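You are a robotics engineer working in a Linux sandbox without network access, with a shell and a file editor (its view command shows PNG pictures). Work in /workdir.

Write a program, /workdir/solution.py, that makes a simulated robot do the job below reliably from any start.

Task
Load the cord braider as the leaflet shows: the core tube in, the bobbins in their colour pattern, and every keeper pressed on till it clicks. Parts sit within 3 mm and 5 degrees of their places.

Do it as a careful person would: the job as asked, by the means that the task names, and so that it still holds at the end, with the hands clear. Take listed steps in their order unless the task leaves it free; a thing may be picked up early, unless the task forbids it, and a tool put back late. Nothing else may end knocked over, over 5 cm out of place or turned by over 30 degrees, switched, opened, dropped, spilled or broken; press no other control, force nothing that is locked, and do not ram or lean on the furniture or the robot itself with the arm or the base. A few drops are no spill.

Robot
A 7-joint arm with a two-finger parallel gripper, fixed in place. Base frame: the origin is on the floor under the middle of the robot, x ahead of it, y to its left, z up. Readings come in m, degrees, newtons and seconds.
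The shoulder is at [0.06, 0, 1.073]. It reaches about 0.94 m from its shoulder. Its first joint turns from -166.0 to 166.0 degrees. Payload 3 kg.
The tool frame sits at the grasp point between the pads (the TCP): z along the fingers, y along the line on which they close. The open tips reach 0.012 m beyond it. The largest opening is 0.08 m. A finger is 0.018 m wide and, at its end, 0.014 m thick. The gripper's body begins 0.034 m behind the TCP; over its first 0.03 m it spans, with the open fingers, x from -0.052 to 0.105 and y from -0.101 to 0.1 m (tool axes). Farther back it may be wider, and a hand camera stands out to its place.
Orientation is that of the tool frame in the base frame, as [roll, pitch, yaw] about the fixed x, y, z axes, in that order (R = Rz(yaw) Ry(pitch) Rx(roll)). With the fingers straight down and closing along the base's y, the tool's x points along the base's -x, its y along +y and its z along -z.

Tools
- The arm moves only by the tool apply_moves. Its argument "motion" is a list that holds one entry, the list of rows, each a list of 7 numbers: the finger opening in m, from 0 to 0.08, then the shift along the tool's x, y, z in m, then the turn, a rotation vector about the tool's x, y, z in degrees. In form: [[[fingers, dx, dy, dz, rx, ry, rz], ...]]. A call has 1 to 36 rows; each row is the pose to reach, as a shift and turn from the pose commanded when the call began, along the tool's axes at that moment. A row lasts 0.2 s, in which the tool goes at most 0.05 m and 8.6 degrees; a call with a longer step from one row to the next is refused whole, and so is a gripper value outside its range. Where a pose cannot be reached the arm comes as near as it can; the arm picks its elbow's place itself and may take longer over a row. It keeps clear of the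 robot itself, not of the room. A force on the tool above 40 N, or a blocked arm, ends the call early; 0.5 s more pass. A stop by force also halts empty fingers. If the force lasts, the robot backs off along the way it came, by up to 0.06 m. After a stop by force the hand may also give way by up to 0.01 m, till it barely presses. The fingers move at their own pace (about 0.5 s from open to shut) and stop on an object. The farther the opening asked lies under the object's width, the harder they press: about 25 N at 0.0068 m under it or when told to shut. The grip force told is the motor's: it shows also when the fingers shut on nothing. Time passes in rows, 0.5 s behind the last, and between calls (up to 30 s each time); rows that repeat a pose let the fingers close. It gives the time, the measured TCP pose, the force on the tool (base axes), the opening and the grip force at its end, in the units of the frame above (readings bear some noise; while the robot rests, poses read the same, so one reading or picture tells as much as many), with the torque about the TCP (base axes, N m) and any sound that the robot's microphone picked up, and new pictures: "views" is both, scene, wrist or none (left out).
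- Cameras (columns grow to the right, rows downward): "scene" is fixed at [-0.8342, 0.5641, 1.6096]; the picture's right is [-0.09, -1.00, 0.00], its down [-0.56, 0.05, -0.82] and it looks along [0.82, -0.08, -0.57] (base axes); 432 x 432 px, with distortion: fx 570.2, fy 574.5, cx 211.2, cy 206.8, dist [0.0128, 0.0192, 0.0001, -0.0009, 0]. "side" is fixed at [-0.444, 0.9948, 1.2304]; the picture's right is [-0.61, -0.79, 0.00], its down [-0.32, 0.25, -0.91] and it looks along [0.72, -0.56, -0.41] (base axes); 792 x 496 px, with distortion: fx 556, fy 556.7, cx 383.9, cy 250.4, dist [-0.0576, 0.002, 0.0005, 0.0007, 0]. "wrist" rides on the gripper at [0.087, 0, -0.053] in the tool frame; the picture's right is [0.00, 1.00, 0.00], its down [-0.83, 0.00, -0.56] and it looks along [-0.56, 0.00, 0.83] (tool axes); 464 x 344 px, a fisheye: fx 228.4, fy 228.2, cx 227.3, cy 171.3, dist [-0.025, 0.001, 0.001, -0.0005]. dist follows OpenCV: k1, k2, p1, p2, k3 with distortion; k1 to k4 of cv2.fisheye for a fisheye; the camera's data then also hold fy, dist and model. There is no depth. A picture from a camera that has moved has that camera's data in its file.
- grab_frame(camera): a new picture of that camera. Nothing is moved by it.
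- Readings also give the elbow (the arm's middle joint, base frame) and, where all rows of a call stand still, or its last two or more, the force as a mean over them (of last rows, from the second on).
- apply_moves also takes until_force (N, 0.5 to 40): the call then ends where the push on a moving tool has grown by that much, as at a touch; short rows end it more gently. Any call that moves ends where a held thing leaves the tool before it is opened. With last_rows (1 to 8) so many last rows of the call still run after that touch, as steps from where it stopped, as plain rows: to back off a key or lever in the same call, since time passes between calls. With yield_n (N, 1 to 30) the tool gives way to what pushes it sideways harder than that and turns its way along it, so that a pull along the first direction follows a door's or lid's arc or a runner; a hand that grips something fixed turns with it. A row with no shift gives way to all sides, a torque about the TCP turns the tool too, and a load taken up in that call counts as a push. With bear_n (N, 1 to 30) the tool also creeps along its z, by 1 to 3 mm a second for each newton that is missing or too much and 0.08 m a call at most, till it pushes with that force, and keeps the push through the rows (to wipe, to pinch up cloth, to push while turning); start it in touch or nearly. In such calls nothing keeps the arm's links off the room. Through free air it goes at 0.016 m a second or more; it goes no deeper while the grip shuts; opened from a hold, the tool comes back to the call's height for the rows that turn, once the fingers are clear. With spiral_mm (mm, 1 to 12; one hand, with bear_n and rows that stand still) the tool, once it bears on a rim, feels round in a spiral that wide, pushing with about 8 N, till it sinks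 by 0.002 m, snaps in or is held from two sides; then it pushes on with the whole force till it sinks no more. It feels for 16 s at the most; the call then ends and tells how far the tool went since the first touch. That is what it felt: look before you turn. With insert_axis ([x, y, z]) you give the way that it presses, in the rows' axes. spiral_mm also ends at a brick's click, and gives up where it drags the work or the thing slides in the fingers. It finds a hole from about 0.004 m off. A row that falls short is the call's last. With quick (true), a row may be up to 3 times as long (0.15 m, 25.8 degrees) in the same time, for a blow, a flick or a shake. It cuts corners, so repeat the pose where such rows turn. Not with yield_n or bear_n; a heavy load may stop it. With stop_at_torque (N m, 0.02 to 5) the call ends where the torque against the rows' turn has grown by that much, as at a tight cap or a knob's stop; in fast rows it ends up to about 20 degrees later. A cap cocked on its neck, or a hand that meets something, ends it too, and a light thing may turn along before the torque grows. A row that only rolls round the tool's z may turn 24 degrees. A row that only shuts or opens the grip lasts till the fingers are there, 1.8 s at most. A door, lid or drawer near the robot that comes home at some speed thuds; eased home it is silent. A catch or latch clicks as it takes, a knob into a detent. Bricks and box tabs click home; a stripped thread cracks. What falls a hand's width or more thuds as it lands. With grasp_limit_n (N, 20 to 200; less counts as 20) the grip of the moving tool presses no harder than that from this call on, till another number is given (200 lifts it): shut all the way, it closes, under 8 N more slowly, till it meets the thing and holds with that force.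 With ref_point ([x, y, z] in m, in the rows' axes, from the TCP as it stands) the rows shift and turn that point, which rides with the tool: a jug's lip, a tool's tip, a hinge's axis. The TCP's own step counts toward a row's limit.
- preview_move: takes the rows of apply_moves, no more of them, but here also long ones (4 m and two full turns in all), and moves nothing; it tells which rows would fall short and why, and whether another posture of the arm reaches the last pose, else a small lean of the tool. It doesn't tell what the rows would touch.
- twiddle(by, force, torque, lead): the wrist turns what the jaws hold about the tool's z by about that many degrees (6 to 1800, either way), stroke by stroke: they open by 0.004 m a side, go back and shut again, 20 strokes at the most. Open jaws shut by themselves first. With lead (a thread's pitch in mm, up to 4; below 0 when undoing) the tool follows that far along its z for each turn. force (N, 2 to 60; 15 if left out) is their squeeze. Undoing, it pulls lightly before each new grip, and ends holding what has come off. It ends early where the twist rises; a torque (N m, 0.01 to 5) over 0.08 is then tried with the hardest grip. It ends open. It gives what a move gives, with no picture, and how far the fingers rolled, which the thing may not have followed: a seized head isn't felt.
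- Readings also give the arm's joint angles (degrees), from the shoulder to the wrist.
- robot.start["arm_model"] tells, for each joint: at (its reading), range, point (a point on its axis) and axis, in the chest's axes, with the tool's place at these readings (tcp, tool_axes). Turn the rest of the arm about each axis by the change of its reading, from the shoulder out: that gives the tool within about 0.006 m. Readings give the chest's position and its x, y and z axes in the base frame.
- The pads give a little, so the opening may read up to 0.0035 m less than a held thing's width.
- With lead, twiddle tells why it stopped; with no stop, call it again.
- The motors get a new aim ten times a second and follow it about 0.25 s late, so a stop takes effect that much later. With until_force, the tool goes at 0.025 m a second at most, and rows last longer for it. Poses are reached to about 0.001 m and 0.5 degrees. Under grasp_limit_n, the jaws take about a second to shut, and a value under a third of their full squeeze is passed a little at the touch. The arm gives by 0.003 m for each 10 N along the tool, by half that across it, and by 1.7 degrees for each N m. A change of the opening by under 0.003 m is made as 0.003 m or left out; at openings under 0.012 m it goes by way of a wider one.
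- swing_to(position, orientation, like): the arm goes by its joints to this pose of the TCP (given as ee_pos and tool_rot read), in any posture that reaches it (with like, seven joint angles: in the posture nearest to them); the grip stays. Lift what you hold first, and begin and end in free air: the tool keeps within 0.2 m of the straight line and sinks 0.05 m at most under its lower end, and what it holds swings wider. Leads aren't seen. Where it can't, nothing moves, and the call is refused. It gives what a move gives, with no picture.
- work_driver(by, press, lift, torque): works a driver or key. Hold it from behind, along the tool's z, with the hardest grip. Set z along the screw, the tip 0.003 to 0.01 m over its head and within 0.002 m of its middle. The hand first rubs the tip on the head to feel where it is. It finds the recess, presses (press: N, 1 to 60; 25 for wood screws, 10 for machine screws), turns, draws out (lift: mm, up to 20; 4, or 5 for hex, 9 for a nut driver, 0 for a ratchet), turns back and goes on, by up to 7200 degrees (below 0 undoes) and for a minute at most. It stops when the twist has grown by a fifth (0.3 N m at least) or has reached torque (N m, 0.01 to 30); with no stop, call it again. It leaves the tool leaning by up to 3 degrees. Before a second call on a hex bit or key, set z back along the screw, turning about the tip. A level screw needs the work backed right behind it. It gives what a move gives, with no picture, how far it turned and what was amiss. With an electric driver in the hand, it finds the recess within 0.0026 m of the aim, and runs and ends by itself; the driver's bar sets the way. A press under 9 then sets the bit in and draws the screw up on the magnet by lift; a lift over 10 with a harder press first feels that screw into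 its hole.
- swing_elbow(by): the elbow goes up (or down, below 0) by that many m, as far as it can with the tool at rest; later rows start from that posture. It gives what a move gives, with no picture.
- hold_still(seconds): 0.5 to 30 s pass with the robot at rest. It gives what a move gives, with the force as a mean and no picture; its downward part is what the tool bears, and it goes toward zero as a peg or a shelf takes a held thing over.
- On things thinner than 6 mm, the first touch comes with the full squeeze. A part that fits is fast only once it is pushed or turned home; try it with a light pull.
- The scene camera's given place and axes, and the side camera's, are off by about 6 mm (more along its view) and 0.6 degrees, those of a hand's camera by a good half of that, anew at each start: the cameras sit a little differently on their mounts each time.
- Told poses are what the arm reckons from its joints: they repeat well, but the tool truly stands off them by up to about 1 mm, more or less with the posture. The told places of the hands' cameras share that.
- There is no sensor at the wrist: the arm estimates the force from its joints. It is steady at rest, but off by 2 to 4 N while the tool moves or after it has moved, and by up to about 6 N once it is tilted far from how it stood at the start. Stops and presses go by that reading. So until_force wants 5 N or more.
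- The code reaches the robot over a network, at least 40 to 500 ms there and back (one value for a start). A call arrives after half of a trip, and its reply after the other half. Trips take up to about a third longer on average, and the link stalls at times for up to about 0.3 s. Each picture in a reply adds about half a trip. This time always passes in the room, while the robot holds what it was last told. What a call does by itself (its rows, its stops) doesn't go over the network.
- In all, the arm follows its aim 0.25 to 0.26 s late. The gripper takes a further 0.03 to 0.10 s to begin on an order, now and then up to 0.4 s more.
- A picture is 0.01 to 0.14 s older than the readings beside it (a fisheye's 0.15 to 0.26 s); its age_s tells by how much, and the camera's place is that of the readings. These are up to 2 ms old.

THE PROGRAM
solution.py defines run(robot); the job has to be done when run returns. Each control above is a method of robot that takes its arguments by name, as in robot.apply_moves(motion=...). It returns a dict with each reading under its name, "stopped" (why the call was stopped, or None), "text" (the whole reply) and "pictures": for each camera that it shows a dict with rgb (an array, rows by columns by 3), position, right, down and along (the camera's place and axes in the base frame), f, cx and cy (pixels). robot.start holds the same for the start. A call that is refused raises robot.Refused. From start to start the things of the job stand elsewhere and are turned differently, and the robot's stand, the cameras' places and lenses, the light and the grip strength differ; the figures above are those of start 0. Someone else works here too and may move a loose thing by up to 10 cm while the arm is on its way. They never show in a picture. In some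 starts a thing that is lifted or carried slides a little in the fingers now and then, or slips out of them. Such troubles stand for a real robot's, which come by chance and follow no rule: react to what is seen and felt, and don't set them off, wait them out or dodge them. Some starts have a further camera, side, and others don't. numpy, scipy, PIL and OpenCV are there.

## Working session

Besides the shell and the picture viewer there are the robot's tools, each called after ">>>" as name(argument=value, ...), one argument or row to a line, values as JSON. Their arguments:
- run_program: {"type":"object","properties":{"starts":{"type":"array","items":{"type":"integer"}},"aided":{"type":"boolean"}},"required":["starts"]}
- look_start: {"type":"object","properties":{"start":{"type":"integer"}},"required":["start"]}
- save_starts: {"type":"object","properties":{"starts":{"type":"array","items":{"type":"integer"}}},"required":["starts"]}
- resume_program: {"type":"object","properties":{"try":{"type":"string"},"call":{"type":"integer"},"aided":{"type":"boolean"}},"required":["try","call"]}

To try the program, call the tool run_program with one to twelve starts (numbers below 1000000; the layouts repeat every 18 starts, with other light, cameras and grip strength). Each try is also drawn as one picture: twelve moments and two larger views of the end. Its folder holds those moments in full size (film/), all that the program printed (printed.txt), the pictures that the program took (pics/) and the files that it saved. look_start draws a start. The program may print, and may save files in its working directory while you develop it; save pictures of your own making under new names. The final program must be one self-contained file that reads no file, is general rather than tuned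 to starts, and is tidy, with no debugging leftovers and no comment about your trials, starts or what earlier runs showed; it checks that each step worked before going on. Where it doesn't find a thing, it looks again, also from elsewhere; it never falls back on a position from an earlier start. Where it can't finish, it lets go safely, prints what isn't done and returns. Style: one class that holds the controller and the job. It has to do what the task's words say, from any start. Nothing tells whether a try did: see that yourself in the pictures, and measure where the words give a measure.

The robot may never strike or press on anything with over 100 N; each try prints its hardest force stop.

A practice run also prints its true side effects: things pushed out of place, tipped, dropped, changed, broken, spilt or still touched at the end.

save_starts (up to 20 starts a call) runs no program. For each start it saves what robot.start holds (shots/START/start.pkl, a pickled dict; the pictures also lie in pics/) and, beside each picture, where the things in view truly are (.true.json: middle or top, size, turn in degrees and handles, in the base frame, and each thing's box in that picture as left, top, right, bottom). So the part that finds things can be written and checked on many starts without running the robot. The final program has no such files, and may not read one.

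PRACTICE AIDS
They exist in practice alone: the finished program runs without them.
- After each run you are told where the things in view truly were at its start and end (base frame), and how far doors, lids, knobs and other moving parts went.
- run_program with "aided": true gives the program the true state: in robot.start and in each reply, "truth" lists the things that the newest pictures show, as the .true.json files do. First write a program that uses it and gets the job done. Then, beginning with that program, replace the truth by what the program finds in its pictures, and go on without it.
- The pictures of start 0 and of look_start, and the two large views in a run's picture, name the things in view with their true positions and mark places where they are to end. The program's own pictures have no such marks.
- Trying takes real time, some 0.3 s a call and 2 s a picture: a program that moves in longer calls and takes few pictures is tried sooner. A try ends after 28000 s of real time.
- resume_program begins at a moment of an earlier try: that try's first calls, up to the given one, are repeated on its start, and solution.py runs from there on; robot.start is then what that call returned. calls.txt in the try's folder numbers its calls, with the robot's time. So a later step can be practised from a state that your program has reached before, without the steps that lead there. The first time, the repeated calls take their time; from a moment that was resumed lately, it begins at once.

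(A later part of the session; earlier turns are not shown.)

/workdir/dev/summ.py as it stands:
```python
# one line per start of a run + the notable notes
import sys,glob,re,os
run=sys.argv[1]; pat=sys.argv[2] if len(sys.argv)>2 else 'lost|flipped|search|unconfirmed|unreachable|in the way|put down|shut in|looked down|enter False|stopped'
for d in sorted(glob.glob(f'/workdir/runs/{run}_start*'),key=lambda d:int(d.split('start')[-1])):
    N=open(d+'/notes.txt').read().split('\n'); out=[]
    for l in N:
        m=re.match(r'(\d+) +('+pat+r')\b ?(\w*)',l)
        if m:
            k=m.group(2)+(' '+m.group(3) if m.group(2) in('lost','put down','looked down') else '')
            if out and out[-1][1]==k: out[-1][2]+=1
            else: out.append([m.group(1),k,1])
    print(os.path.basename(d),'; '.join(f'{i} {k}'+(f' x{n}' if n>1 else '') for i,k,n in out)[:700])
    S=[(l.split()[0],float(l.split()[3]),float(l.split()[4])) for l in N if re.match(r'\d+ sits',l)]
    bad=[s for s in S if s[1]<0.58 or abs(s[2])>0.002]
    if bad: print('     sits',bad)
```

>>> run_program(
  starts=[53,54,55,56,57,58,59,60,61,62,63,64],
  aided=true,
)

```text
start 53: the program ran to its end; ended at 1776 s after 1037 calls; force stops 1, the hardest at 40 N; side effects: none; picture: runs/021_start53/film.png
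truly, at the start (base frame, m): red bobbin middle [0.631, 0.591, 0.766], turned -24.0 degrees; gold bobbin middle [0.365, 0.623, 0.766], turned -18.0 degrees; red bobbin middle [0.521, 0.477, 0.766], turned 164.0 degrees; white bobbin middle [0.687, 0.366, 0.766], turned -167.0 degrees; red bobbin middle [0.506, 0.408, 0.766], turned -4.0 degrees; red bobbin middle [0.526, 0.654, 0.766], turned -47.0 degrees; gold bobbin middle [0.585, 0.388, 0.766], turned 129.0 degrees; red bobbin middle [0.401, 0.384, 0.766], turned 130.0 degrees; brass core tube middle [0.587, -0.115, 0.775], turned -90.0 degrees; bobbin keeper middle [0.493, -0.056, 0.748], turned 107.0 degrees; bobbin keeper middle [0.763, -0.034, 0.748], turned 84.0 degrees; bobbin keeper middle [0.675, 0.137, 0.748], turned -61.0 degrees; bobbin keeper middle [0.504, -0.119, 0.748], turned 94.0 degrees; bobbin keeper middle [0.392, 0.077, 0.748], turned -127.0 degrees; bobbin keeper middle [0.424, 0.026, 0.748], turned -83.0 degrees; bobbin keeper middle [0.548, -0.034, 0.748], turned 100.0 degrees
truly, at the end (base frame, m): red bobbin middle [0.497, 0.112, 0.822], turned -41.0 degrees; gold bobbin middle [0.452, 0.176, 0.822], turned -58.0 degrees; red bobbin middle [0.453, 0.264, 0.822], turned 152.0 degrees; white bobbin middle [0.541, 0.176, 0.822], turned -179.0 degrees; red bobbin middle [0.604, 0.219, 0.822], turned -29.0 degrees; red bobbin middle [0.39, 0.22, 0.822], turned -63.0 degrees; gold bobbin middle [0.497, 0.328, 0.822], turned 130.0 degrees; red bobbin middle [0.541, 0.264, 0.822], turned 115.0 degrees; brass core tube middle [0.497, 0.22, 0.793], turned -16.0 degrees; bobbin keeper middle [0.39, 0.22, 0.858], turned 151.0 degrees; bobbin keeper middle [0.497, 0.113, 0.858], turned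 104.0 degrees; bobbin keeper middle [0.542, 0.265, 0.858], turned -45.0 degrees; bobbin keeper middle [0.452, 0.175, 0.858], turned 135.0 degrees; bobbin keeper middle [0.604, 0.22, 0.858], turned -119.0 degrees; bobbin keeper middle [0.497, 0.327, 0.858], turned -53.0 degrees; bobbin keeper middle [0.452, 0.265, 0.858], turned 137.0 degrees
The braider is loaded.
cpu 113.3 calls 1038

start 54: the program ran to its end; ended at 698 s after 483 calls; force stops 0; side effects: none; picture: runs/021_start54/film.png
truly, at the start (base frame, m): red bobbin middle [0.028, 0.603, 0.766], turned 7.0 degrees; gold bobbin middle [-0.022, 0.679, 0.766], turned -35.0 degrees; red bobbin middle [0.138, 0.558, 0.766], turned 116.0 degrees; white bobbin middle [0.27, 0.773, 0.766], turned 148.0 degrees; red bobbin middle [0.3, 0.84, 0.766], turned -144.0 degrees; red bobbin middle [0.142, 0.406, 0.766], turned -125.0 degrees; gold bobbin middle [0.065, 0.837, 0.766], turned -92.0 degrees; red bobbin middle [0.08, 0.745, 0.766], turned -165.0 degrees; brass core tube middle [0.602, 0.298, 0.775], turned -45.0 degrees; bobbin keeper middle [0.505, 0.497, 0.748], turned -147.0 degrees; bobbin keeper middle [0.508, 0.188, 0.748], turned -46.0 degrees; bobbin keeper middle [0.692, 0.301, 0.748], turned 161.0 degrees; bobbin keeper middle [0.608, 0.183, 0.748], turned -7.0 degrees; bobbin keeper middle [0.656, 0.211, 0.748], turned 30.0 degrees; bobbin keeper middle [0.41, 0.276, 0.748], turned 50.0 degrees; bobbin keeper middle [0.459, 0.363, 0.748], turned -97.0 degrees
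truly, at the end (base frame, m): red bobbin middle [0.24, 0.471, 0.822], turned -7.0 degrees; gold bobbin middle [0.226, 0.547, 0.822], turned -58.0 degrees; red bobbin middle [0.302, 0.534, 0.822], turned 108.0 degrees; white bobbin middle [0.365, 0.471, 0.822], turned 130.0 degrees; red bobbin middle [0.377, 0.395, 0.822], turned -92.0 degrees; red bobbin middle [0.378, 0.547, 0.822], turned -136.0 degrees; gold bobbin middle [0.302, 0.41, 0.822], turned -38.0 degrees; red bobbin middle [0.226, 0.396, 0.822], turned -171.0 degrees; brass core tube middle [0.302, 0.472, 0.793], turned -91.0 degrees; bobbin keeper middle [0.226, 0.547, 0.858], turned -123.0 degrees; bobbin keeper middle [0.226, 0.396, 0.858], turned -2.0 degrees; bobbin keeper middle [0.378, 0.396, 0.858], turned -172.0 degrees; bobbin keeper middle [0.302, 0.409, 0.858], turned 34.0 degrees; bobbin keeper middle [0.365, 0.472, 0.858], turned 69.0 degrees; bobbin keeper middle [0.239, 0.472, 0.858], turned 81.0 degrees; bobbin keeper middle [0.302, 0.535, 0.858], turned -77.0 degrees
The braider is loaded.
cpu 26.5 calls 484

start 55: the program ran to its end; ended at 866 s after 510 calls; force stops 0; side effects: none; picture: runs/021_start55/film.png
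truly, at the start (base frame, m): red bobbin middle [0.155, 0.682, 0.766], turned -30.0 degrees; gold bobbin middle [0.107, 0.599, 0.766], turned -12.0 degrees; red bobbin middle [-0.011, 0.775, 0.766], turned -25.0 degrees; white bobbin middle [0.051, 0.712, 0.766], turned -33.0 degrees; red bobbin middle [0.361, 0.74, 0.766], turned 154.0 degrees; red bobbin middle [0.198, 0.757, 0.766], turned -173.0 degrees; gold bobbin middle [0.252, 0.827, 0.766], turned -57.0 degrees; red bobbin middle [-0.094, 0.76, 0.766], turned -103.0 degrees; brass core tube middle [0.602, 0.369, 0.775], turned -45.0 degrees; bobbin keeper middle [0.531, 0.476, 0.748], turned -136.0 degrees; bobbin keeper middle [0.469, 0.565, 0.748], turned 19.0 degrees; bobbin keeper middle [0.389, 0.317, 0.748], turned 146.0 degrees; bobbin keeper middle [0.543, 0.3, 0.748], turned 138.0 degrees; bobbin keeper middle [0.626, 0.537, 0.748], turned -177.0 degrees; bobbin keeper middle [0.328, 0.296, 0.748], turned 170.0 degrees; bobbin keeper middle [0.625, 0.469, 0.748], turned 78.0 degrees
truly, at the end (base frame, m): red bobbin middle [0.378, 0.618, 0.822], turned -50.0 degrees; gold bobbin middle [0.227, 0.618, 0.822], turned -23.0 degrees; red bobbin middle [0.239, 0.543, 0.822], turned -48.0 degrees; white bobbin middle [0.365, 0.542, 0.822], turned -60.0 degrees; red bobbin middle [0.377, 0.467, 0.822], turned 144.0 degrees; red bobbin middle [0.302, 0.605, 0.822], turned -175.0 degrees; gold bobbin middle [0.301, 0.48, 0.822], turned -26.0 degrees; red bobbin middle [0.225, 0.467, 0.822], turned -124.0 degrees; brass core tube middle [0.302, 0.542, 0.793], turned 27.0 degrees; bobbin keeper middle [0.302, 0.605, 0.858], turned -123.0 degrees; bobbin keeper middle [0.378, 0.618, 0.858], turned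 27.0 degrees; bobbin keeper middle [0.226, 0.618, 0.858], turned 178.0 degrees; bobbin keeper middle [0.365, 0.542, 0.858], turned 168.0 degrees; bobbin keeper middle [0.302, 0.479, 0.858], turned -156.0 degrees; bobbin keeper middle [0.239, 0.542, 0.858], turned -166.0 degrees; bobbin keeper middle [0.378, 0.467, 0.858], turned 95.0 degrees
The braider is loaded.
cpu 37.0 calls 511

start 56: the program ran to its end; ended at 673 s after 453 calls; force stops 0; side effects: none; picture: runs/021_start56/film.png
truly, at the start (base frame, m): red bobbin middle [0.33, 0.7, 0.766], turned 105.0 degrees; gold bobbin middle [0.163, 0.788, 0.766], turned -120.0 degrees; red bobbin middle [0.037, 0.815, 0.766], turned -136.0 degrees; white bobbin middle [0.083, 0.48, 0.766], turned 98.0 degrees; red bobbin middle [0.022, 0.544, 0.766], turned 28.0 degrees; red bobbin middle [0.11, 0.609, 0.766], turned -35.0 degrees; gold bobbin middle [0.245, 0.746, 0.766], turned -147.0 degrees; red bobbin middle [-0.059, 0.799, 0.766], turned -16.0 degrees; brass core tube middle [0.567, 0.334, 0.775], turned -45.0 degrees; bobbin keeper middle [0.394, 0.363, 0.748], turned -64.0 degrees; bobbin keeper middle [0.704, 0.387, 0.748], turned -58.0 degrees; bobbin keeper middle [0.366, 0.182, 0.748], turned 38.0 degrees; bobbin keeper middle [0.525, 0.237, 0.748], turned -148.0 degrees; bobbin keeper middle [0.562, 0.443, 0.748], turned 95.0 degrees; bobbin keeper middle [0.532, 0.506, 0.748], turned -43.0 degrees; bobbin keeper middle [0.434, 0.193, 0.748], turned -116.0 degrees
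truly, at the end (base frame, m): red bobbin middle [0.266, 0.571, 0.822], turned 91.0 degrees; gold bobbin middle [0.267, 0.444, 0.822], turned -139.0 degrees; red bobbin middle [0.342, 0.431, 0.822], turned -165.0 degrees; white bobbin middle [0.33, 0.507, 0.822], turned 73.0 degrees; red bobbin middle [0.204, 0.507, 0.822], turned 7.0 degrees; red bobbin middle [0.342, 0.582, 0.822], turned -56.0 degrees; gold bobbin middle [0.191, 0.583, 0.822], turned -146.0 degrees; red bobbin middle [0.19, 0.431, 0.822], turned -16.0 degrees; brass core tube middle [0.266, 0.507, 0.793], turned -5.0 degrees; bobbin keeper middle [0.267, 0.57, 0.858], turned -42.0 degrees; bobbin keeper middle [0.33, 0.507, 0.858], turned -27.0 degrees; bobbin keeper middle [0.191, 0.431, 0.858], turned 77.0 degrees; bobbin keeper middle [0.342, 0.431, 0.858], turned -118.0 degrees; bobbin keeper middle [0.204, 0.507, 0.858], turned 130.0 degrees; bobbin keeper middle [0.191, 0.583, 0.858], turned -12.0 degrees; bobbin keeper middle [0.267, 0.444, 0.858], turned -79.0 degrees
The braider is loaded.
cpu 25.3 calls 454

start 57: the program ran to its end; ended at 716 s after 459 calls; force stops 0; side effects: none; picture: runs/021_start57/film.png
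truly, at the start (base frame, m): red bobbin middle [0.611, 0.605, 0.766], turned -94.0 degrees; gold bobbin middle [0.832, 0.258, 0.766], turned -138.0 degrees; red bobbin middle [0.552, 0.331, 0.766], turned 137.0 degrees; white bobbin middle [0.594, 0.512, 0.766], turned 126.0 degrees; red bobbin middle [0.719, 0.406, 0.766], turned -135.0 degrees; red bobbin middle [0.676, 0.494, 0.766], turned -141.0 degrees; gold bobbin middle [0.502, 0.072, 0.766], turned -5.0 degrees; red bobbin middle [0.75, 0.307, 0.766], turned -123.0 degrees; brass core tube middle [0.737, -0.165, 0.775], turned -90.0 degrees; bobbin keeper middle [0.745, -0.113, 0.748], turned 85.0 degrees; bobbin keeper middle [0.637, -0.256, 0.748], turned 137.0 degrees; bobbin keeper middle [0.553, -0.082, 0.748], turned -93.0 degrees; bobbin keeper middle [0.844, 0.026, 0.748], turned 38.0 degrees; bobbin keeper middle [0.83, -0.039, 0.748], turned -69.0 degrees; bobbin keeper middle [0.632, -0.096, 0.748], turned 76.0 degrees; bobbin keeper middle [0.611, 0.0, 0.748], turned -23.0 degrees
truly, at the end (base frame, m): red bobbin middle [0.646, 0.063, 0.822], turned -121.0 degrees; gold bobbin middle [0.602, 0.125, 0.822], turned -145.0 degrees; red bobbin middle [0.691, 0.214, 0.822], turned 122.0 degrees; white bobbin middle [0.691, 0.125, 0.822], turned 94.0 degrees; red bobbin middle [0.602, 0.215, 0.822], turned -145.0 degrees; red bobbin middle [0.54, 0.17, 0.822], turned -140.0 degrees; gold bobbin middle [0.647, 0.278, 0.822], turned 8.0 degrees; red bobbin middle [0.755, 0.17, 0.822], turned -137.0 degrees; brass core tube middle [0.647, 0.17, 0.793], turned -105.0 degrees; bobbin keeper middle [0.602, 0.125, 0.858], turned 107.0 degrees; bobbin keeper middle [0.647, 0.063, 0.858], turned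 167.0 degrees; bobbin keeper middle [0.602, 0.214, 0.858], turned -62.0 degrees; bobbin keeper middle [0.692, 0.214, 0.858], turned 60.0 degrees; bobbin keeper middle [0.54, 0.17, 0.858], turned -47.0 degrees; bobbin keeper middle [0.647, 0.277, 0.858], turned 111.0 degrees; bobbin keeper middle [0.692, 0.125, 0.858], turned -20.0 degrees
The braider is loaded.
cpu 31.2 calls 460

start 58: the program ran to its end; ended at 989 s after 517 calls; force stops 0; side effects: none; picture: runs/021_start58/film.png
truly, at the start (base frame, m): red bobbin middle [0.272, 0.565, 0.766], turned 92.0 degrees; gold bobbin middle [0.38, 0.632, 0.766], turned 117.0 degrees; red bobbin middle [0.248, 0.33, 0.766], turned 101.0 degrees; white bobbin middle [0.315, 0.499, 0.766], turned 33.0 degrees; red bobbin middle [0.426, 0.591, 0.766], turned 109.0 degrees; red bobbin middle [0.215, 0.431, 0.766], turned -95.0 degrees; gold bobbin middle [0.284, 0.407, 0.766], turned 76.0 degrees; red bobbin middle [0.142, 0.648, 0.766], turned 141.0 degrees; brass core tube middle [0.744, 0.157, 0.775], turned -45.0 degrees; bobbin keeper middle [0.666, 0.154, 0.748], turned -88.0 degrees; bobbin keeper middle [0.564, 0.174, 0.748], turned 39.0 degrees; bobbin keeper middle [0.837, 0.243, 0.748], turned -2.0 degrees; bobbin keeper middle [0.588, 0.451, 0.748], turned 57.0 degrees; bobbin keeper middle [0.578, 0.122, 0.748], turned 115.0 degrees; bobbin keeper middle [0.714, 0.21, 0.748], turned -44.0 degrees; bobbin keeper middle [0.321, 0.231, 0.748], turned 85.0 degrees
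truly, at the end (base frame, m): red bobbin middle [0.367, 0.255, 0.822], turned 46.0 degrees; gold bobbin middle [0.443, 0.268, 0.822], turned 90.0 degrees; red bobbin middle [0.518, 0.407, 0.822], turned 81.0 degrees; white bobbin middle [0.506, 0.33, 0.822], turned 6.0 degrees; red bobbin middle [0.38, 0.33, 0.822], turned 97.0 degrees; red bobbin middle [0.443, 0.393, 0.822], turned -119.0 degrees; gold bobbin middle [0.368, 0.406, 0.822], turned 60.0 degrees; red bobbin middle [0.519, 0.254, 0.822], turned 64.0 degrees; brass core tube middle [0.444, 0.33, 0.793], turned -32.0 degrees; bobbin keeper middle [0.38, 0.33, 0.858], turned -57.0 degrees; bobbin keeper middle [0.519, 0.406, 0.858], turned 62.0 degrees; bobbin keeper middle [0.519, 0.255, 0.858], turned 10.0 degrees; bobbin keeper middle [0.506, 0.33, 0.858], turned 50.0 degrees; bobbin keeper middle [0.368, 0.406, 0.858], turned 154.0 degrees; bobbin keeper middle [0.368, 0.255, 0.858], turned -22.0 degrees; bobbin keeper middle [0.443, 0.267, 0.858], turned 80.0 degrees
The braider is loaded.
cpu 168.9 calls 518

start 59: the program ran to its end; ended at 778 s after 453 calls; force stops 0; side effects: none; picture: runs/021_start59/film.png
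truly, at the start (base frame, m): red bobbin middle [0.334, 0.652, 0.766], turned 63.0 degrees; gold bobbin middle [0.156, 0.654, 0.766], turned -23.0 degrees; red bobbin middle [-0.011, 0.615, 0.766], turned 19.0 degrees; white bobbin middle [0.163, 0.82, 0.766], turned 3.0 degrees; red bobbin middle [0.284, 0.683, 0.766], turned -49.0 degrees; red bobbin middle [0.13, 0.559, 0.766], turned -8.0 degrees; gold bobbin middle [0.259, 0.306, 0.766], turned -77.0 degrees; red bobbin middle [-0.083, 0.726, 0.766], turned 43.0 degrees; brass core tube middle [0.602, 0.299, 0.775], turned -45.0 degrees; bobbin keeper middle [0.467, 0.389, 0.748], turned -159.0 degrees; bobbin keeper middle [0.359, 0.278, 0.748], turned -143.0 degrees; bobbin keeper middle [0.533, 0.391, 0.748], turned -103.0 degrees; bobbin keeper middle [0.517, 0.224, 0.748], turned 39.0 degrees; bobbin keeper middle [0.294, 0.263, 0.748], turned -54.0 degrees; bobbin keeper middle [0.465, 0.28, 0.748], turned 26.0 degrees; bobbin keeper middle [0.779, 0.39, 0.748], turned 45.0 degrees
truly, at the end (base frame, m): red bobbin middle [0.378, 0.547, 0.822], turned 57.0 degrees; gold bobbin middle [0.302, 0.409, 0.822], turned -45.0 degrees; red bobbin middle [0.227, 0.396, 0.822], turned 7.0 degrees; white bobbin middle [0.365, 0.472, 0.822], turned -23.0 degrees; red bobbin middle [0.239, 0.472, 0.822], turned -51.0 degrees; red bobbin middle [0.302, 0.534, 0.822], turned -14.0 degrees; gold bobbin middle [0.226, 0.548, 0.822], turned -60.0 degrees; red bobbin middle [0.378, 0.396, 0.822], turned 8.0 degrees; brass core tube middle [0.301, 0.472, 0.793], turned -1.0 degrees; bobbin keeper middle [0.377, 0.547, 0.858], turned -143.0 degrees; bobbin keeper middle [0.226, 0.547, 0.858], turned -112.0 degrees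; bobbin keeper middle [0.226, 0.396, 0.858], turned -76.0 degrees; bobbin keeper middle [0.377, 0.396, 0.858], turned 63.0 degrees; bobbin keeper middle [0.239, 0.472, 0.858], turned -35.0 degrees; bobbin keeper middle [0.302, 0.409, 0.858], turned 50.0 degrees; bobbin keeper middle [0.365, 0.472, 0.858], turned 58.0 degrees
The braider is loaded.
cpu 25.4 calls 454

start 60: the program ran to its end; ended at 771 s after 461 calls; force stops 0; side effects: none; picture: runs/021_start60/film.png
truly, at the start (base frame, m): red bobbin middle [0.568, 0.556, 0.766], turned 148.0 degrees; gold bobbin middle [0.66, 0.449, 0.766], turned 12.0 degrees; red bobbin middle [0.699, 0.389, 0.766], turned -84.0 degrees; white bobbin middle [0.776, 0.338, 0.766], turned 63.0 degrees; red bobbin middle [0.566, 0.375, 0.766], turned -8.0 degrees; red bobbin middle [0.422, 0.21, 0.766], turned -109.0 degrees; gold bobbin middle [0.493, 0.285, 0.766], turned -49.0 degrees; red bobbin middle [0.726, 0.274, 0.766], turned -67.0 degrees; brass core tube middle [0.687, -0.215, 0.775], turned -90.0 degrees; bobbin keeper middle [0.444, -0.191, 0.748], turned -70.0 degrees; bobbin keeper middle [0.485, -0.04, 0.748], turned 139.0 degrees; bobbin keeper middle [0.719, -0.253, 0.748], turned 61.0 degrees; bobbin keeper middle [0.68, -0.159, 0.748], turned -151.0 degrees; bobbin keeper middle [0.484, 0.027, 0.748], turned -96.0 degrees; bobbin keeper middle [0.733, -0.03, 0.748], turned 118.0 degrees; bobbin keeper middle [0.662, -0.075, 0.748], turned 108.0 degrees
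truly, at the end (base frame, m): red bobbin middle [0.597, 0.013, 0.822], turned 120.0 degrees; gold bobbin middle [0.553, 0.076, 0.822], turned -14.0 degrees; red bobbin middle [0.49, 0.119, 0.822], turned -121.0 degrees; white bobbin middle [0.641, 0.076, 0.822], turned 45.0 degrees; red bobbin middle [0.552, 0.165, 0.822], turned -27.0 degrees; red bobbin middle [0.704, 0.119, 0.822], turned -128.0 degrees; gold bobbin middle [0.597, 0.227, 0.822], turned -61.0 degrees; red bobbin middle [0.641, 0.164, 0.822], turned -59.0 degrees; brass core tube middle [0.597, 0.12, 0.793], turned -43.0 degrees; bobbin keeper middle [0.552, 0.075, 0.858], turned -34.0 degrees; bobbin keeper middle [0.642, 0.164, 0.858], turned 159.0 degrees; bobbin keeper middle [0.597, 0.013, 0.858], turned 83.0 degrees; bobbin keeper middle [0.49, 0.12, 0.858], turned -123.0 degrees; bobbin keeper middle [0.642, 0.075, 0.858], turned -91.0 degrees; bobbin keeper middle [0.597, 0.227, 0.858], turned 143.0 degrees; bobbin keeper middle [0.552, 0.164, 0.858], turned 133.0 degrees
The braider is loaded.
cpu 28.5 calls 462

start 61: the program ran to its end; ended at 715 s after 453 calls; force stops 0; side effects: none; picture: runs/021_start61/film.png
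truly, at the start (base frame, m): red bobbin middle [0.573, 0.039, 0.766], turned 153.0 degrees; gold bobbin middle [0.575, 0.17, 0.766], turned -44.0 degrees; red bobbin middle [0.684, -0.177, 0.766], turned 118.0 degrees; white bobbin middle [0.68, 0.039, 0.766], turned 179.0 degrees; red bobbin middle [0.686, -0.087, 0.766], turned 65.0 degrees; red bobbin middle [0.459, 0.022, 0.766], turned 35.0 degrees; gold bobbin middle [0.498, -0.055, 0.766], turned -134.0 degrees; red bobbin middle [0.351, -0.059, 0.766], turned -157.0 degrees; brass core tube middle [0.228, -0.532, 0.775], turned -135.0 degrees; bobbin keeper middle [0.405, -0.432, 0.748], turned 53.0 degrees; bobbin keeper middle [0.338, -0.426, 0.748], turned -60.0 degrees; bobbin keeper middle [0.184, -0.372, 0.748], turned -97.0 degrees; bobbin keeper middle [0.362, -0.482, 0.748], turned -108.0 degrees; bobbin keeper middle [0.056, -0.391, 0.748], turned 127.0 degrees; bobbin keeper middle [0.239, -0.455, 0.748], turned -144.0 degrees; bobbin keeper middle [0.603, -0.114, 0.748], turned 166.0 degrees
truly, at the end (base frame, m): red bobbin middle [0.326, -0.307, 0.822], turned 125.0 degrees; gold bobbin middle [0.339, -0.231, 0.822], turned -103.0 degrees; red bobbin middle [0.401, -0.169, 0.822], turned 108.0 degrees; white bobbin middle [0.401, -0.294, 0.822], turned 134.0 degrees; red bobbin middle [0.325, -0.156, 0.822], turned 66.0 degrees; red bobbin middle [0.464, -0.23, 0.822], turned 1.0 degrees; gold bobbin middle [0.477, -0.155, 0.822], turned -148.0 degrees; red bobbin middle [0.477, -0.307, 0.822], turned -172.0 degrees; brass core tube middle [0.401, -0.231, 0.793], turned -137.0 degrees; bobbin keeper middle [0.477, -0.307, 0.858], turned 68.0 degrees; bobbin keeper middle [0.464,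 -0.231, 0.858], turned -33.0 degrees; bobbin keeper middle [0.338, -0.231, 0.858], turned -66.0 degrees; bobbin keeper middle [0.325, -0.156, 0.858], turned -81.0 degrees; bobbin keeper middle [0.401, -0.294, 0.858], turned 177.0 degrees; bobbin keeper middle [0.325, -0.307, 0.858], turned -115.0 degrees; bobbin keeper middle [0.401, -0.168, 0.858], turned 150.0 degrees
The braider is loaded.
cpu 24.1 calls 454

start 62: the program ran to its end; ended at 695 s after 461 calls; force stops 0; side effects: none; picture: runs/021_start62/film.png
truly, at the start (base frame, m): red bobbin middle [0.637, 0.383, 0.766], turned 57.0 degrees; gold bobbin middle [0.504, 0.212, 0.766], turned 33.0 degrees; red bobbin middle [0.472, 0.339, 0.766], turned -179.0 degrees; white bobbin middle [0.801, 0.313, 0.766], turned 31.0 degrees; red bobbin middle [0.554, 0.309, 0.766], turned 135.0 degrees; red bobbin middle [0.784, 0.138, 0.766], turned -62.0 degrees; gold bobbin middle [0.657, 0.479, 0.766], turned -158.0 degrees; red bobbin middle [0.623, 0.262, 0.766], turned -143.0 degrees; brass core tube middle [0.687, -0.265, 0.775], turned -90.0 degrees; bobbin keeper middle [0.506, -0.064, 0.748], turned -63.0 degrees; bobbin keeper middle [0.537, -0.297, 0.748], turned 148.0 degrees; bobbin keeper middle [0.559, -0.125, 0.748], turned -67.0 degrees; bobbin keeper middle [0.595, -0.246, 0.748], turned 150.0 degrees; bobbin keeper middle [0.803, 0.014, 0.748], turned -13.0 degrees; bobbin keeper middle [0.47, -0.318, 0.748], turned 141.0 degrees; bobbin keeper middle [0.497, -0.131, 0.748], turned -135.0 degrees
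truly, at the end (base frame, m): red bobbin middle [0.598, -0.038, 0.822], turned 43.0 degrees; gold bobbin middle [0.597, 0.178, 0.822], turned 30.0 degrees; red bobbin middle [0.49, 0.07, 0.822], turned 159.0 degrees; white bobbin middle [0.642, 0.025, 0.822], turned 13.0 degrees; red bobbin middle [0.552, 0.115, 0.822], turned 105.0 degrees; red bobbin middle [0.642, 0.115, 0.822], turned -61.0 degrees; gold bobbin middle [0.552, 0.026, 0.822], turned 161.0 degrees; red bobbin middle [0.704, 0.07, 0.822], turned -162.0 degrees; brass core tube middle [0.597, 0.07, 0.793], turned -94.0 degrees; bobbin keeper middle [0.704, 0.07, 0.858], turned -49.0 degrees; bobbin keeper middle [0.597, -0.037, 0.858], turned 176.0 degrees; bobbin keeper middle [0.642, 0.114, 0.858], turned -47.0 degrees; bobbin keeper middle [0.552, 0.025, 0.858], turned 176.0 degrees; bobbin keeper middle [0.597, 0.177, 0.858], turned 5.0 degrees; bobbin keeper middle [0.642, 0.025, 0.858], turned -178.0 degrees; bobbin keeper middle [0.552, 0.114, 0.858], turned -106.0 degrees
The braider is loaded.
cpu 28.1 calls 462

start 63: the program ran to its end; ended at 926 s after 576 calls; force stops 0; side effects: none; picture: runs/021_start63/film.png
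truly, at the start (base frame, m): red bobbin middle [0.234, 0.756, 0.766], turned -122.0 degrees; gold bobbin middle [0.327, 0.763, 0.766], turned 68.0 degrees; red bobbin middle [0.065, 0.702, 0.766], turned 156.0 degrees; white bobbin middle [0.203, 0.616, 0.766], turned -36.0 degrees; red bobbin middle [0.145, 0.691, 0.766], turned -161.0 degrees; red bobbin middle [0.453, 0.59, 0.766], turned -139.0 degrees; gold bobbin middle [0.238, 0.413, 0.766], turned 152.0 degrees; red bobbin middle [0.357, 0.614, 0.766], turned 126.0 degrees; brass core tube middle [0.709, 0.263, 0.775], turned -45.0 degrees; bobbin keeper middle [0.639, 0.371, 0.748], turned 76.0 degrees; bobbin keeper middle [0.311, 0.304, 0.748], turned -139.0 degrees; bobbin keeper middle [0.782, 0.131, 0.748], turned 154.0 degrees; bobbin keeper middle [0.549, 0.132, 0.748], turned -111.0 degrees; bobbin keeper middle [0.572, 0.222, 0.748], turned -83.0 degrees; bobbin keeper middle [0.546, 0.297, 0.748], turned 98.0 degrees; bobbin keeper middle [0.692, 0.091, 0.748], turned 88.0 degrees
truly, at the end (base frame, m): red bobbin middle [0.408, 0.499, 0.822], turned -146.0 degrees; gold bobbin middle [0.408, 0.374, 0.822], turned 44.0 degrees; red bobbin middle [0.332, 0.36, 0.822], turned 120.0 degrees; white bobbin middle [0.47, 0.437, 0.822], turned -66.0 degrees; red bobbin middle [0.345, 0.436, 0.822], turned 169.0 degrees; red bobbin middle [0.484, 0.361, 0.822], turned -117.0 degrees; gold bobbin middle [0.332, 0.512, 0.822], turned 148.0 degrees; red bobbin middle [0.483, 0.512, 0.822], turned 112.0 degrees; brass core tube middle [0.408, 0.437, 0.793], turned -51.0 degrees; bobbin keeper middle [0.345, 0.436, 0.858], turned 101.0 degrees; bobbin keeper middle [0.332, 0.512, 0.858], turned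 -176.0 degrees; bobbin keeper middle [0.471, 0.436, 0.858], turned -169.0 degrees; bobbin keeper middle [0.408, 0.373, 0.858], turned -76.0 degrees; bobbin keeper middle [0.332, 0.361, 0.858], turned -54.0 degrees; bobbin keeper middle [0.408, 0.499, 0.858], turned 118.0 degrees; bobbin keeper middle [0.484, 0.361, 0.858], turned 118.0 degrees
The braider is loaded.
cpu 96.0 calls 577

start 64: the program ran to its end; ended at 686 s after 453 calls; force stops 0; side effects: none; picture: runs/021_start64/film.png
truly, at the start (base frame, m): red bobbin middle [0.013, 0.713, 0.766], turned 15.0 degrees; gold bobbin middle [0.36, 0.73, 0.766], turned 23.0 degrees; red bobbin middle [0.221, 0.664, 0.766], turned -134.0 degrees; white bobbin middle [0.211, 0.814, 0.766], turned -153.0 degrees; red bobbin middle [0.122, 0.574, 0.766], turned -119.0 degrees; red bobbin middle [0.154, 0.504, 0.766], turned 102.0 degrees; gold bobbin middle [0.09, 0.783, 0.766], turned -144.0 degrees; red bobbin middle [0.205, 0.571, 0.766], turned -48.0 degrees; brass core tube middle [0.673, 0.298, 0.775], turned -45.0 degrees; bobbin keeper middle [0.467, 0.31, 0.748], turned -116.0 degrees; bobbin keeper middle [0.382, 0.306, 0.748], turned 112.0 degrees; bobbin keeper middle [0.774, 0.387, 0.748], turned -125.0 degrees; bobbin keeper middle [0.325, 0.295, 0.748], turned -93.0 degrees; bobbin keeper middle [0.577, 0.489, 0.748], turned 16.0 degrees; bobbin keeper middle [0.507, 0.328, 0.748], turned -130.0 degrees; bobbin keeper middle [0.333, 0.681, 0.748], turned 84.0 degrees
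truly, at the end (base frame, m): red bobbin middle [0.448, 0.395, 0.822], turned -13.0 degrees; gold bobbin middle [0.297, 0.547, 0.822], turned 22.0 degrees; red bobbin middle [0.31, 0.472, 0.822], turned -148.0 degrees; white bobbin middle [0.435, 0.472, 0.822], turned -167.0 degrees; red bobbin middle [0.296, 0.396, 0.822], turned -119.0 degrees; red bobbin middle [0.373, 0.534, 0.822], turned 109.0 degrees; gold bobbin middle [0.373, 0.409, 0.822], turned -179.0 degrees; red bobbin middle [0.448, 0.547, 0.822], turned -49.0 degrees; brass core tube middle [0.373, 0.472, 0.793], turned -54.0 degrees; bobbin keeper middle [0.31, 0.472, 0.858], turned -92.0 degrees; bobbin keeper middle [0.448, 0.547, 0.858], turned 128.0 degrees; bobbin keeper middle [0.436, 0.472, 0.858], turned -87.0 degrees; bobbin keeper middle [0.373, 0.535, 0.858], turned -82.0 degrees; bobbin keeper middle [0.297, 0.396, 0.858], turned 36.0 degrees; bobbin keeper middle [0.297, 0.547, 0.858], turned -99.0 degrees; bobbin keeper middle [0.373, 0.409, 0.858], turned 69.0 degrees
The braider is loaded.
cpu 26.0 calls 454
```

```bash
cd /workdir && python3 dev/summ.py 021; cd dev && python3 slips.py 021; python3 slides.py 021 | head -30; python3 events.py 021_start53 021_start58 021_start63 | cut -c1-170 | head -70
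```

```text
021_start53 433 unreachable x5; 454 looked down keeper x3; 454 search x18; 515 unreachable x3; 527 looked down keeper; 527 unconfirmed; 527 search x52; 693 looked down keeper; 693 unconfirmed; 693 search x48; 839 looked down keeper x3; 839 search x52; 994 unreachable x5
021_start54 64 put down tube; 141 looked down red; 181 unconfirmed; 203 looked down red
     sits [('60', 0.8239, -0.0028), ('464', 0.8892, -0.0021)]
021_start55 49 search x18; 196 looked down red
021_start56 106 looked down white
021_start57 67 looked down gold; 129 looked down red; 149 unreachable
021_start58 46 shut in; 58 put down keeper; 61 shut in; 68 looked down keeper; 77 shut in; 83 looked down keeper; 83 unconfirmed; 83 shut in; 91 lost tube; 91 search; 118 looked down gold; 294 looked down keeper; 294 unconfirmed; 487 looked down keeper; 487 unconfirmed
     sits [('460', 0.8089, 0.0023)]
021_start59 70 looked down gold
021_start60 68 unconfirmed; 431 looked down keeper
021_start61 122 looked down red
021_start62 70 looked down gold; 178 unconfirmed
021_start63 46 shut in; 58 put down keeper; 86 looked down gold; 200 lost red; 200 search x4; 240 lost red; 240 search x7; 498 looked down keeper; 498 unconfirmed; 504 looked down keeper; 504 unconfirmed x2; 507 search x12
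     sits [('434', 0.5634, -0.0007)]
021_start64 
021_start58 90 hand [ 0.09 -0.33  0.08] -> None
021_start63 199 hand [-0.06  0.43  0.06] -> None
021_start63 239 hand [0.14 0.08 0.13] -> ('red', [0.17, 0.08, -0.02], 0, 'moved 0.03 r 0.74')
021_start56 288 (+8) keeper [-0.8 -0.6  2.3] tilt 0 -> 0 z 0.8693 open 0.0199 pitch 0
021_start58 458 (+3) keeper [0.3 0.4 3.1] tilt 0 -> 0 z 0.8859 open 0.0197 pitch 10
holds 198
021_start53
   596 1031.2 stopped stopped in row 24: the force on the tool passed its limit at 40 N (the readings are from after the stop); the  [ 0.356 -0.315  1.084]
   981 1691.3 stopped stopped in row 9: the arm was blocked; the commanded pose is now the measured one [ 0.384 -0.306  1.139]
   983 1694.4 stopped stopped in row 5: the arm was blocked; the commanded pose is now the measured one [ 0.442 -0.305  1.166]
021_start58
   72 159.3 new place keeper [0.569 0.489 0.748] tilt 0 tcp [0.587 0.451 0.764] open 0.0322
   90 229.8 stopped stopped in row 3: the held thing left the tool; the commanded pose is now the measured one [0.742 0.157 0.863]
   458 879.8 slide keeper [0.3 0.4 3.1] tilt 0 z 0.876
021_start63
   199 349.2 stopped stopped in row 3: the held thing left the tool; the commanded pose is now the measured one [0.065 0.701 0.84 ]
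   239 438.9 new place red [0.475 0.613 0.766] tilt 0 tcp [0.451 0.595 0.917] open 0.0
   239 438.9 stopped stopped in row 3: the held thing left the tool; the commanded pose is now the measured one [0.451 0.595 0.917]
```

```bash
cd /workdir && grep -v " search " runs/021_start53/notes.txt | sed -n '/^42[0-9] /,$p' | cut -c1-190 | head -70; echo; grep -n "^5[89][0-9] search\|^60[0-9] search" runs/021_start53/notes.txt; head -2 runs/021_start53/notes.txt | cut -c1-200
```

```text
429 press 1 4 [-6.37 -3.38 27.38] [-0.0002 -0.0007  0.0006] None
430 grasp keeper [0.3349 0.098  0.748 ] [0. 0. 1.] True [64.6292  0.    ] 0.0326 0.023240648 0.001 False False
433 unreachable
433 grasp keeper [0.3349 0.098  0.748 ] [0. 0. 1.] True [14.6292  0.    ] 0.0326 0.022604937 0.001 False False
436 unreachable
436 grasp keeper [0.3349 0.098  0.748 ] [0. 0. 1.] True [179.6292   0.    ] 0.0326 0.013065943 0.0013 False False
439 unreachable
439 grasp keeper [0.3349 0.098  0.748 ] [0. 0. 1.] True [-5.3708  0.    ] 0.0326 0.007127337 0.0022 False False
442 unreachable
442 grasp keeper [0.3349 0.098  0.748 ] [0. 0. 1.] True [199.6292   0.    ] 0.0326 0.011489084 0.0023 False False
445 unreachable
445 grasp keeper [0.3349 0.098  0.748 ] [0. 0. 1.] True [84.6292  0.    ] 0.0326 0.006500002 0.0028 False False
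448 grasp keeper [0.335  0.0978 0.748 ] [0. 0. 1.] True [89.5745  0.    ] 0.0326 0.006500002 0.0028 False True
452 took (np.float64(0.0206), 0.0206, 0.0168) 0.0 [ 0.0001 -0.0009  0.054 ]
454 looked down keeper [0.5474 0.8354 0.7499] [ 0.9987 -0.0512  0.    ] False 0.5833 False
454 looked down keeper [0.5474 0.8354 0.7499] [ 0.9987 -0.0512  0.    ] False 0.5833 False
454 looked down keeper [0.5474 0.8354 0.7499] [ 0.9987 -0.0512  0.    ] False 0.5833 False
455 elbow -0.0947 -0.0754 [64.8, -14.4, -58.4, 173.1, -41.0, 18.7, -43.0]
512 grasp keeper [ 0.2932 -0.0867  0.7499] [-0.0383  0.9993  0.    ] False [92.1978  0.    ] 0.0326 0.0485 0.0065 False False
515 unreachable
515 grasp keeper [ 0.2932 -0.0867  0.7499] [-0.0383  0.9993  0.    ] False [272.1978   0.    ] 0.0326 0.0485 0.0065 False False
518 unreachable
518 grasp keeper [ 0.2932 -0.0867  0.7499] [-0.0383  0.9993  0.    ] False [362.1978   0.    ] 0.0288 0.0485 0.0074 False False
521 unreachable
521 grasp keeper [ 0.2932 -0.0867  0.7499] [-0.0383  0.9993  0.    ] False [362.1978 -20.    ] 0.0288 0.0382 0.009 False False
526 above [  0.3626  -0.0749   0.9009   9.6092 -15.    ] 0.1881 0
527 looked down keeper [ 0.2932 -0.0867  0.7499] [-0.0383  0.9993  0.    ] False 0.5667 False
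527 unconfirmed False
531 elbow -0.1531 -0.0342 [1.1, -24.6, -14.0, 159.0, -11.5, 54.8, -13.4]
538 elbow -0.1021 -0.0376 [-1.4, -24.5, -18.0, 173.6, -22.6, 21.4, -154.0]
687 grasp keeper [ 0.2932 -0.0867  0.7499] [-0.0383  0.9993  0.    ] False [272.1978 -20.    ] 0.0326 0.0382 0.0093 False False
692 above [   0.2806   -0.1558    0.9009 -100.3908  -15.    ] 0.1881 0
693 looked down keeper [ 0.2932 -0.0867  0.7499] [-0.0383  0.9993  0.    ] False 0.5667 False
693 unconfirmed False
700 elbow -0.1709 -0.05 [-3.1, -17.4, -31.2, 152.1, -0.1, 47.3, 63.3]
704 elbow -0.1007 -0.0251 [-22.0, -20.2, -12.2, 166.2, -23.3, 37.3, -63.8]
839 looked down keeper [0.5845 0.8127 0.7499] [0.0272 0.9996 0.    ] False 1.0 False
839 looked down keeper [0.5845 0.8127 0.7499] [0.0272 0.9996 0.    ] False 1.0 False
839 looked down keeper [0.5845 0.8127 0.7499] [0.0272 0.9996 0.    ] False 1.0 False
991 grasp keeper [0.3348 0.0975 0.748 ] [0. 0. 1.] True [114.5313   0.    ] 0.0326 0.006500002 0.0028 False False
994 unreachable
994 grasp keeper [0.3348 0.0975 0.748 ] [0. 0. 1.] True [134.5313   0.    ] 0.0326 0.006500002 0.0029 False False
997 unreachable
997 grasp keeper [0.3348 0.0975 0.748 ] [0. 0. 1.] True [-25.4687   0.    ] 0.0326 0.006500002 0.0029 False False
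1000 unreachable
1000 grasp keeper [0.3348 0.0975 0.748 ] [0. 0. 1.] True [154.5313   0.    ] 0.0326 0.006500002 0.0029 False False
1003 unreachable
1003 grasp keeper [0.3348 0.0975 0.748 ] [0. 0. 1.] True [-45.4687   0.    ] 0.0326 0.006500002 0.0029 False False
1006 unreachable
1006 grasp keeper [0.3348 0.0975 0.748 ] [0. 0. 1.] True [ 69.5313 -20.    ] 0.0326 0.008450832 0.0033 False False
1009 grasp keeper [0.335  0.0975 0.748 ] [0. 0. 1.] True [ 69.5377 -20.    ] 0.0326 0.008304688 0.0029 False True
1013 took (np.float64(0.0206), 0.0206, 0.0168) 0.0199 [-0.0002 -0.0001  0.    ]
1016 above [  0.5413   0.1755   0.8688  70.0493 -19.7001] 0.0068131313 0
1017 sits keeper 0.9139 0.0005
1021 enter True [-0.0001  0.0003  0.0004] [ 1.47  0.03 -1.13]
1022 seat [ 0.0001  0.0006 -0.0004] [ 2.7  0.9 -1.6]
1026 above [ 0.5414  0.1756  0.8867 70.0493  0.    ] 0.007999999 0
1035 press 1 3 [-4.06 -3.23 21.91] [-0.0005 -0.0008  0.0006] None

200:583 search [0.5574 0.12   0.7396] (0.13, np.float64(19.915714004237714))
201:586 search [ 0.5574 -0.2     0.7396] (0.13, np.float64(19.915714004237714))
202:589 search [0.3974 0.28   0.7396] (0.13, np.float64(19.915714004237714))
203:592 search [ 0.7174 -0.04    0.7396] (0.18, np.float64(169.9157140042377))
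204:595 search [ 0.3974 -0.36    0.7396] (0.18, np.float64(169.9157140042377))
205:597 search [0.5574 0.28   0.7396] (0.18, np.float64(169.9157140042377))
206:600 search [0.7174 0.12   0.7396] (0.18, np.float64(169.9157140042377))
207:603 search [ 0.7174 -0.04    0.7396] (0.13, np.float64(19.915714004237714))
208:606 search [ 0.3974 -0.36    0.7396] (0.13, np.float64(19.915714004237714))
209:606 search [0.5574 0.28   0.7396] (0.13, np.float64(19.915714004237714))
210:609 search [0.7174 0.12   0.7396] (0.13, np.float64(19.915714004237714))
23 calibrated [0.4974 0.22   0.7829] -0.2652 [-0.0013  0.0014  0.006   0.0648  0.0807  0.4593  0.551   0.9404  0.1876 -0.0019] 0.1082 2687
49 parts ['red', 'red', 'gold', 'red', 'red', 'gold', 'red', 'white'] {'holder': 1, 'tube': 1, 'red': 5, 'gold': 2, 'white': 1, 'keeper': 8}
```

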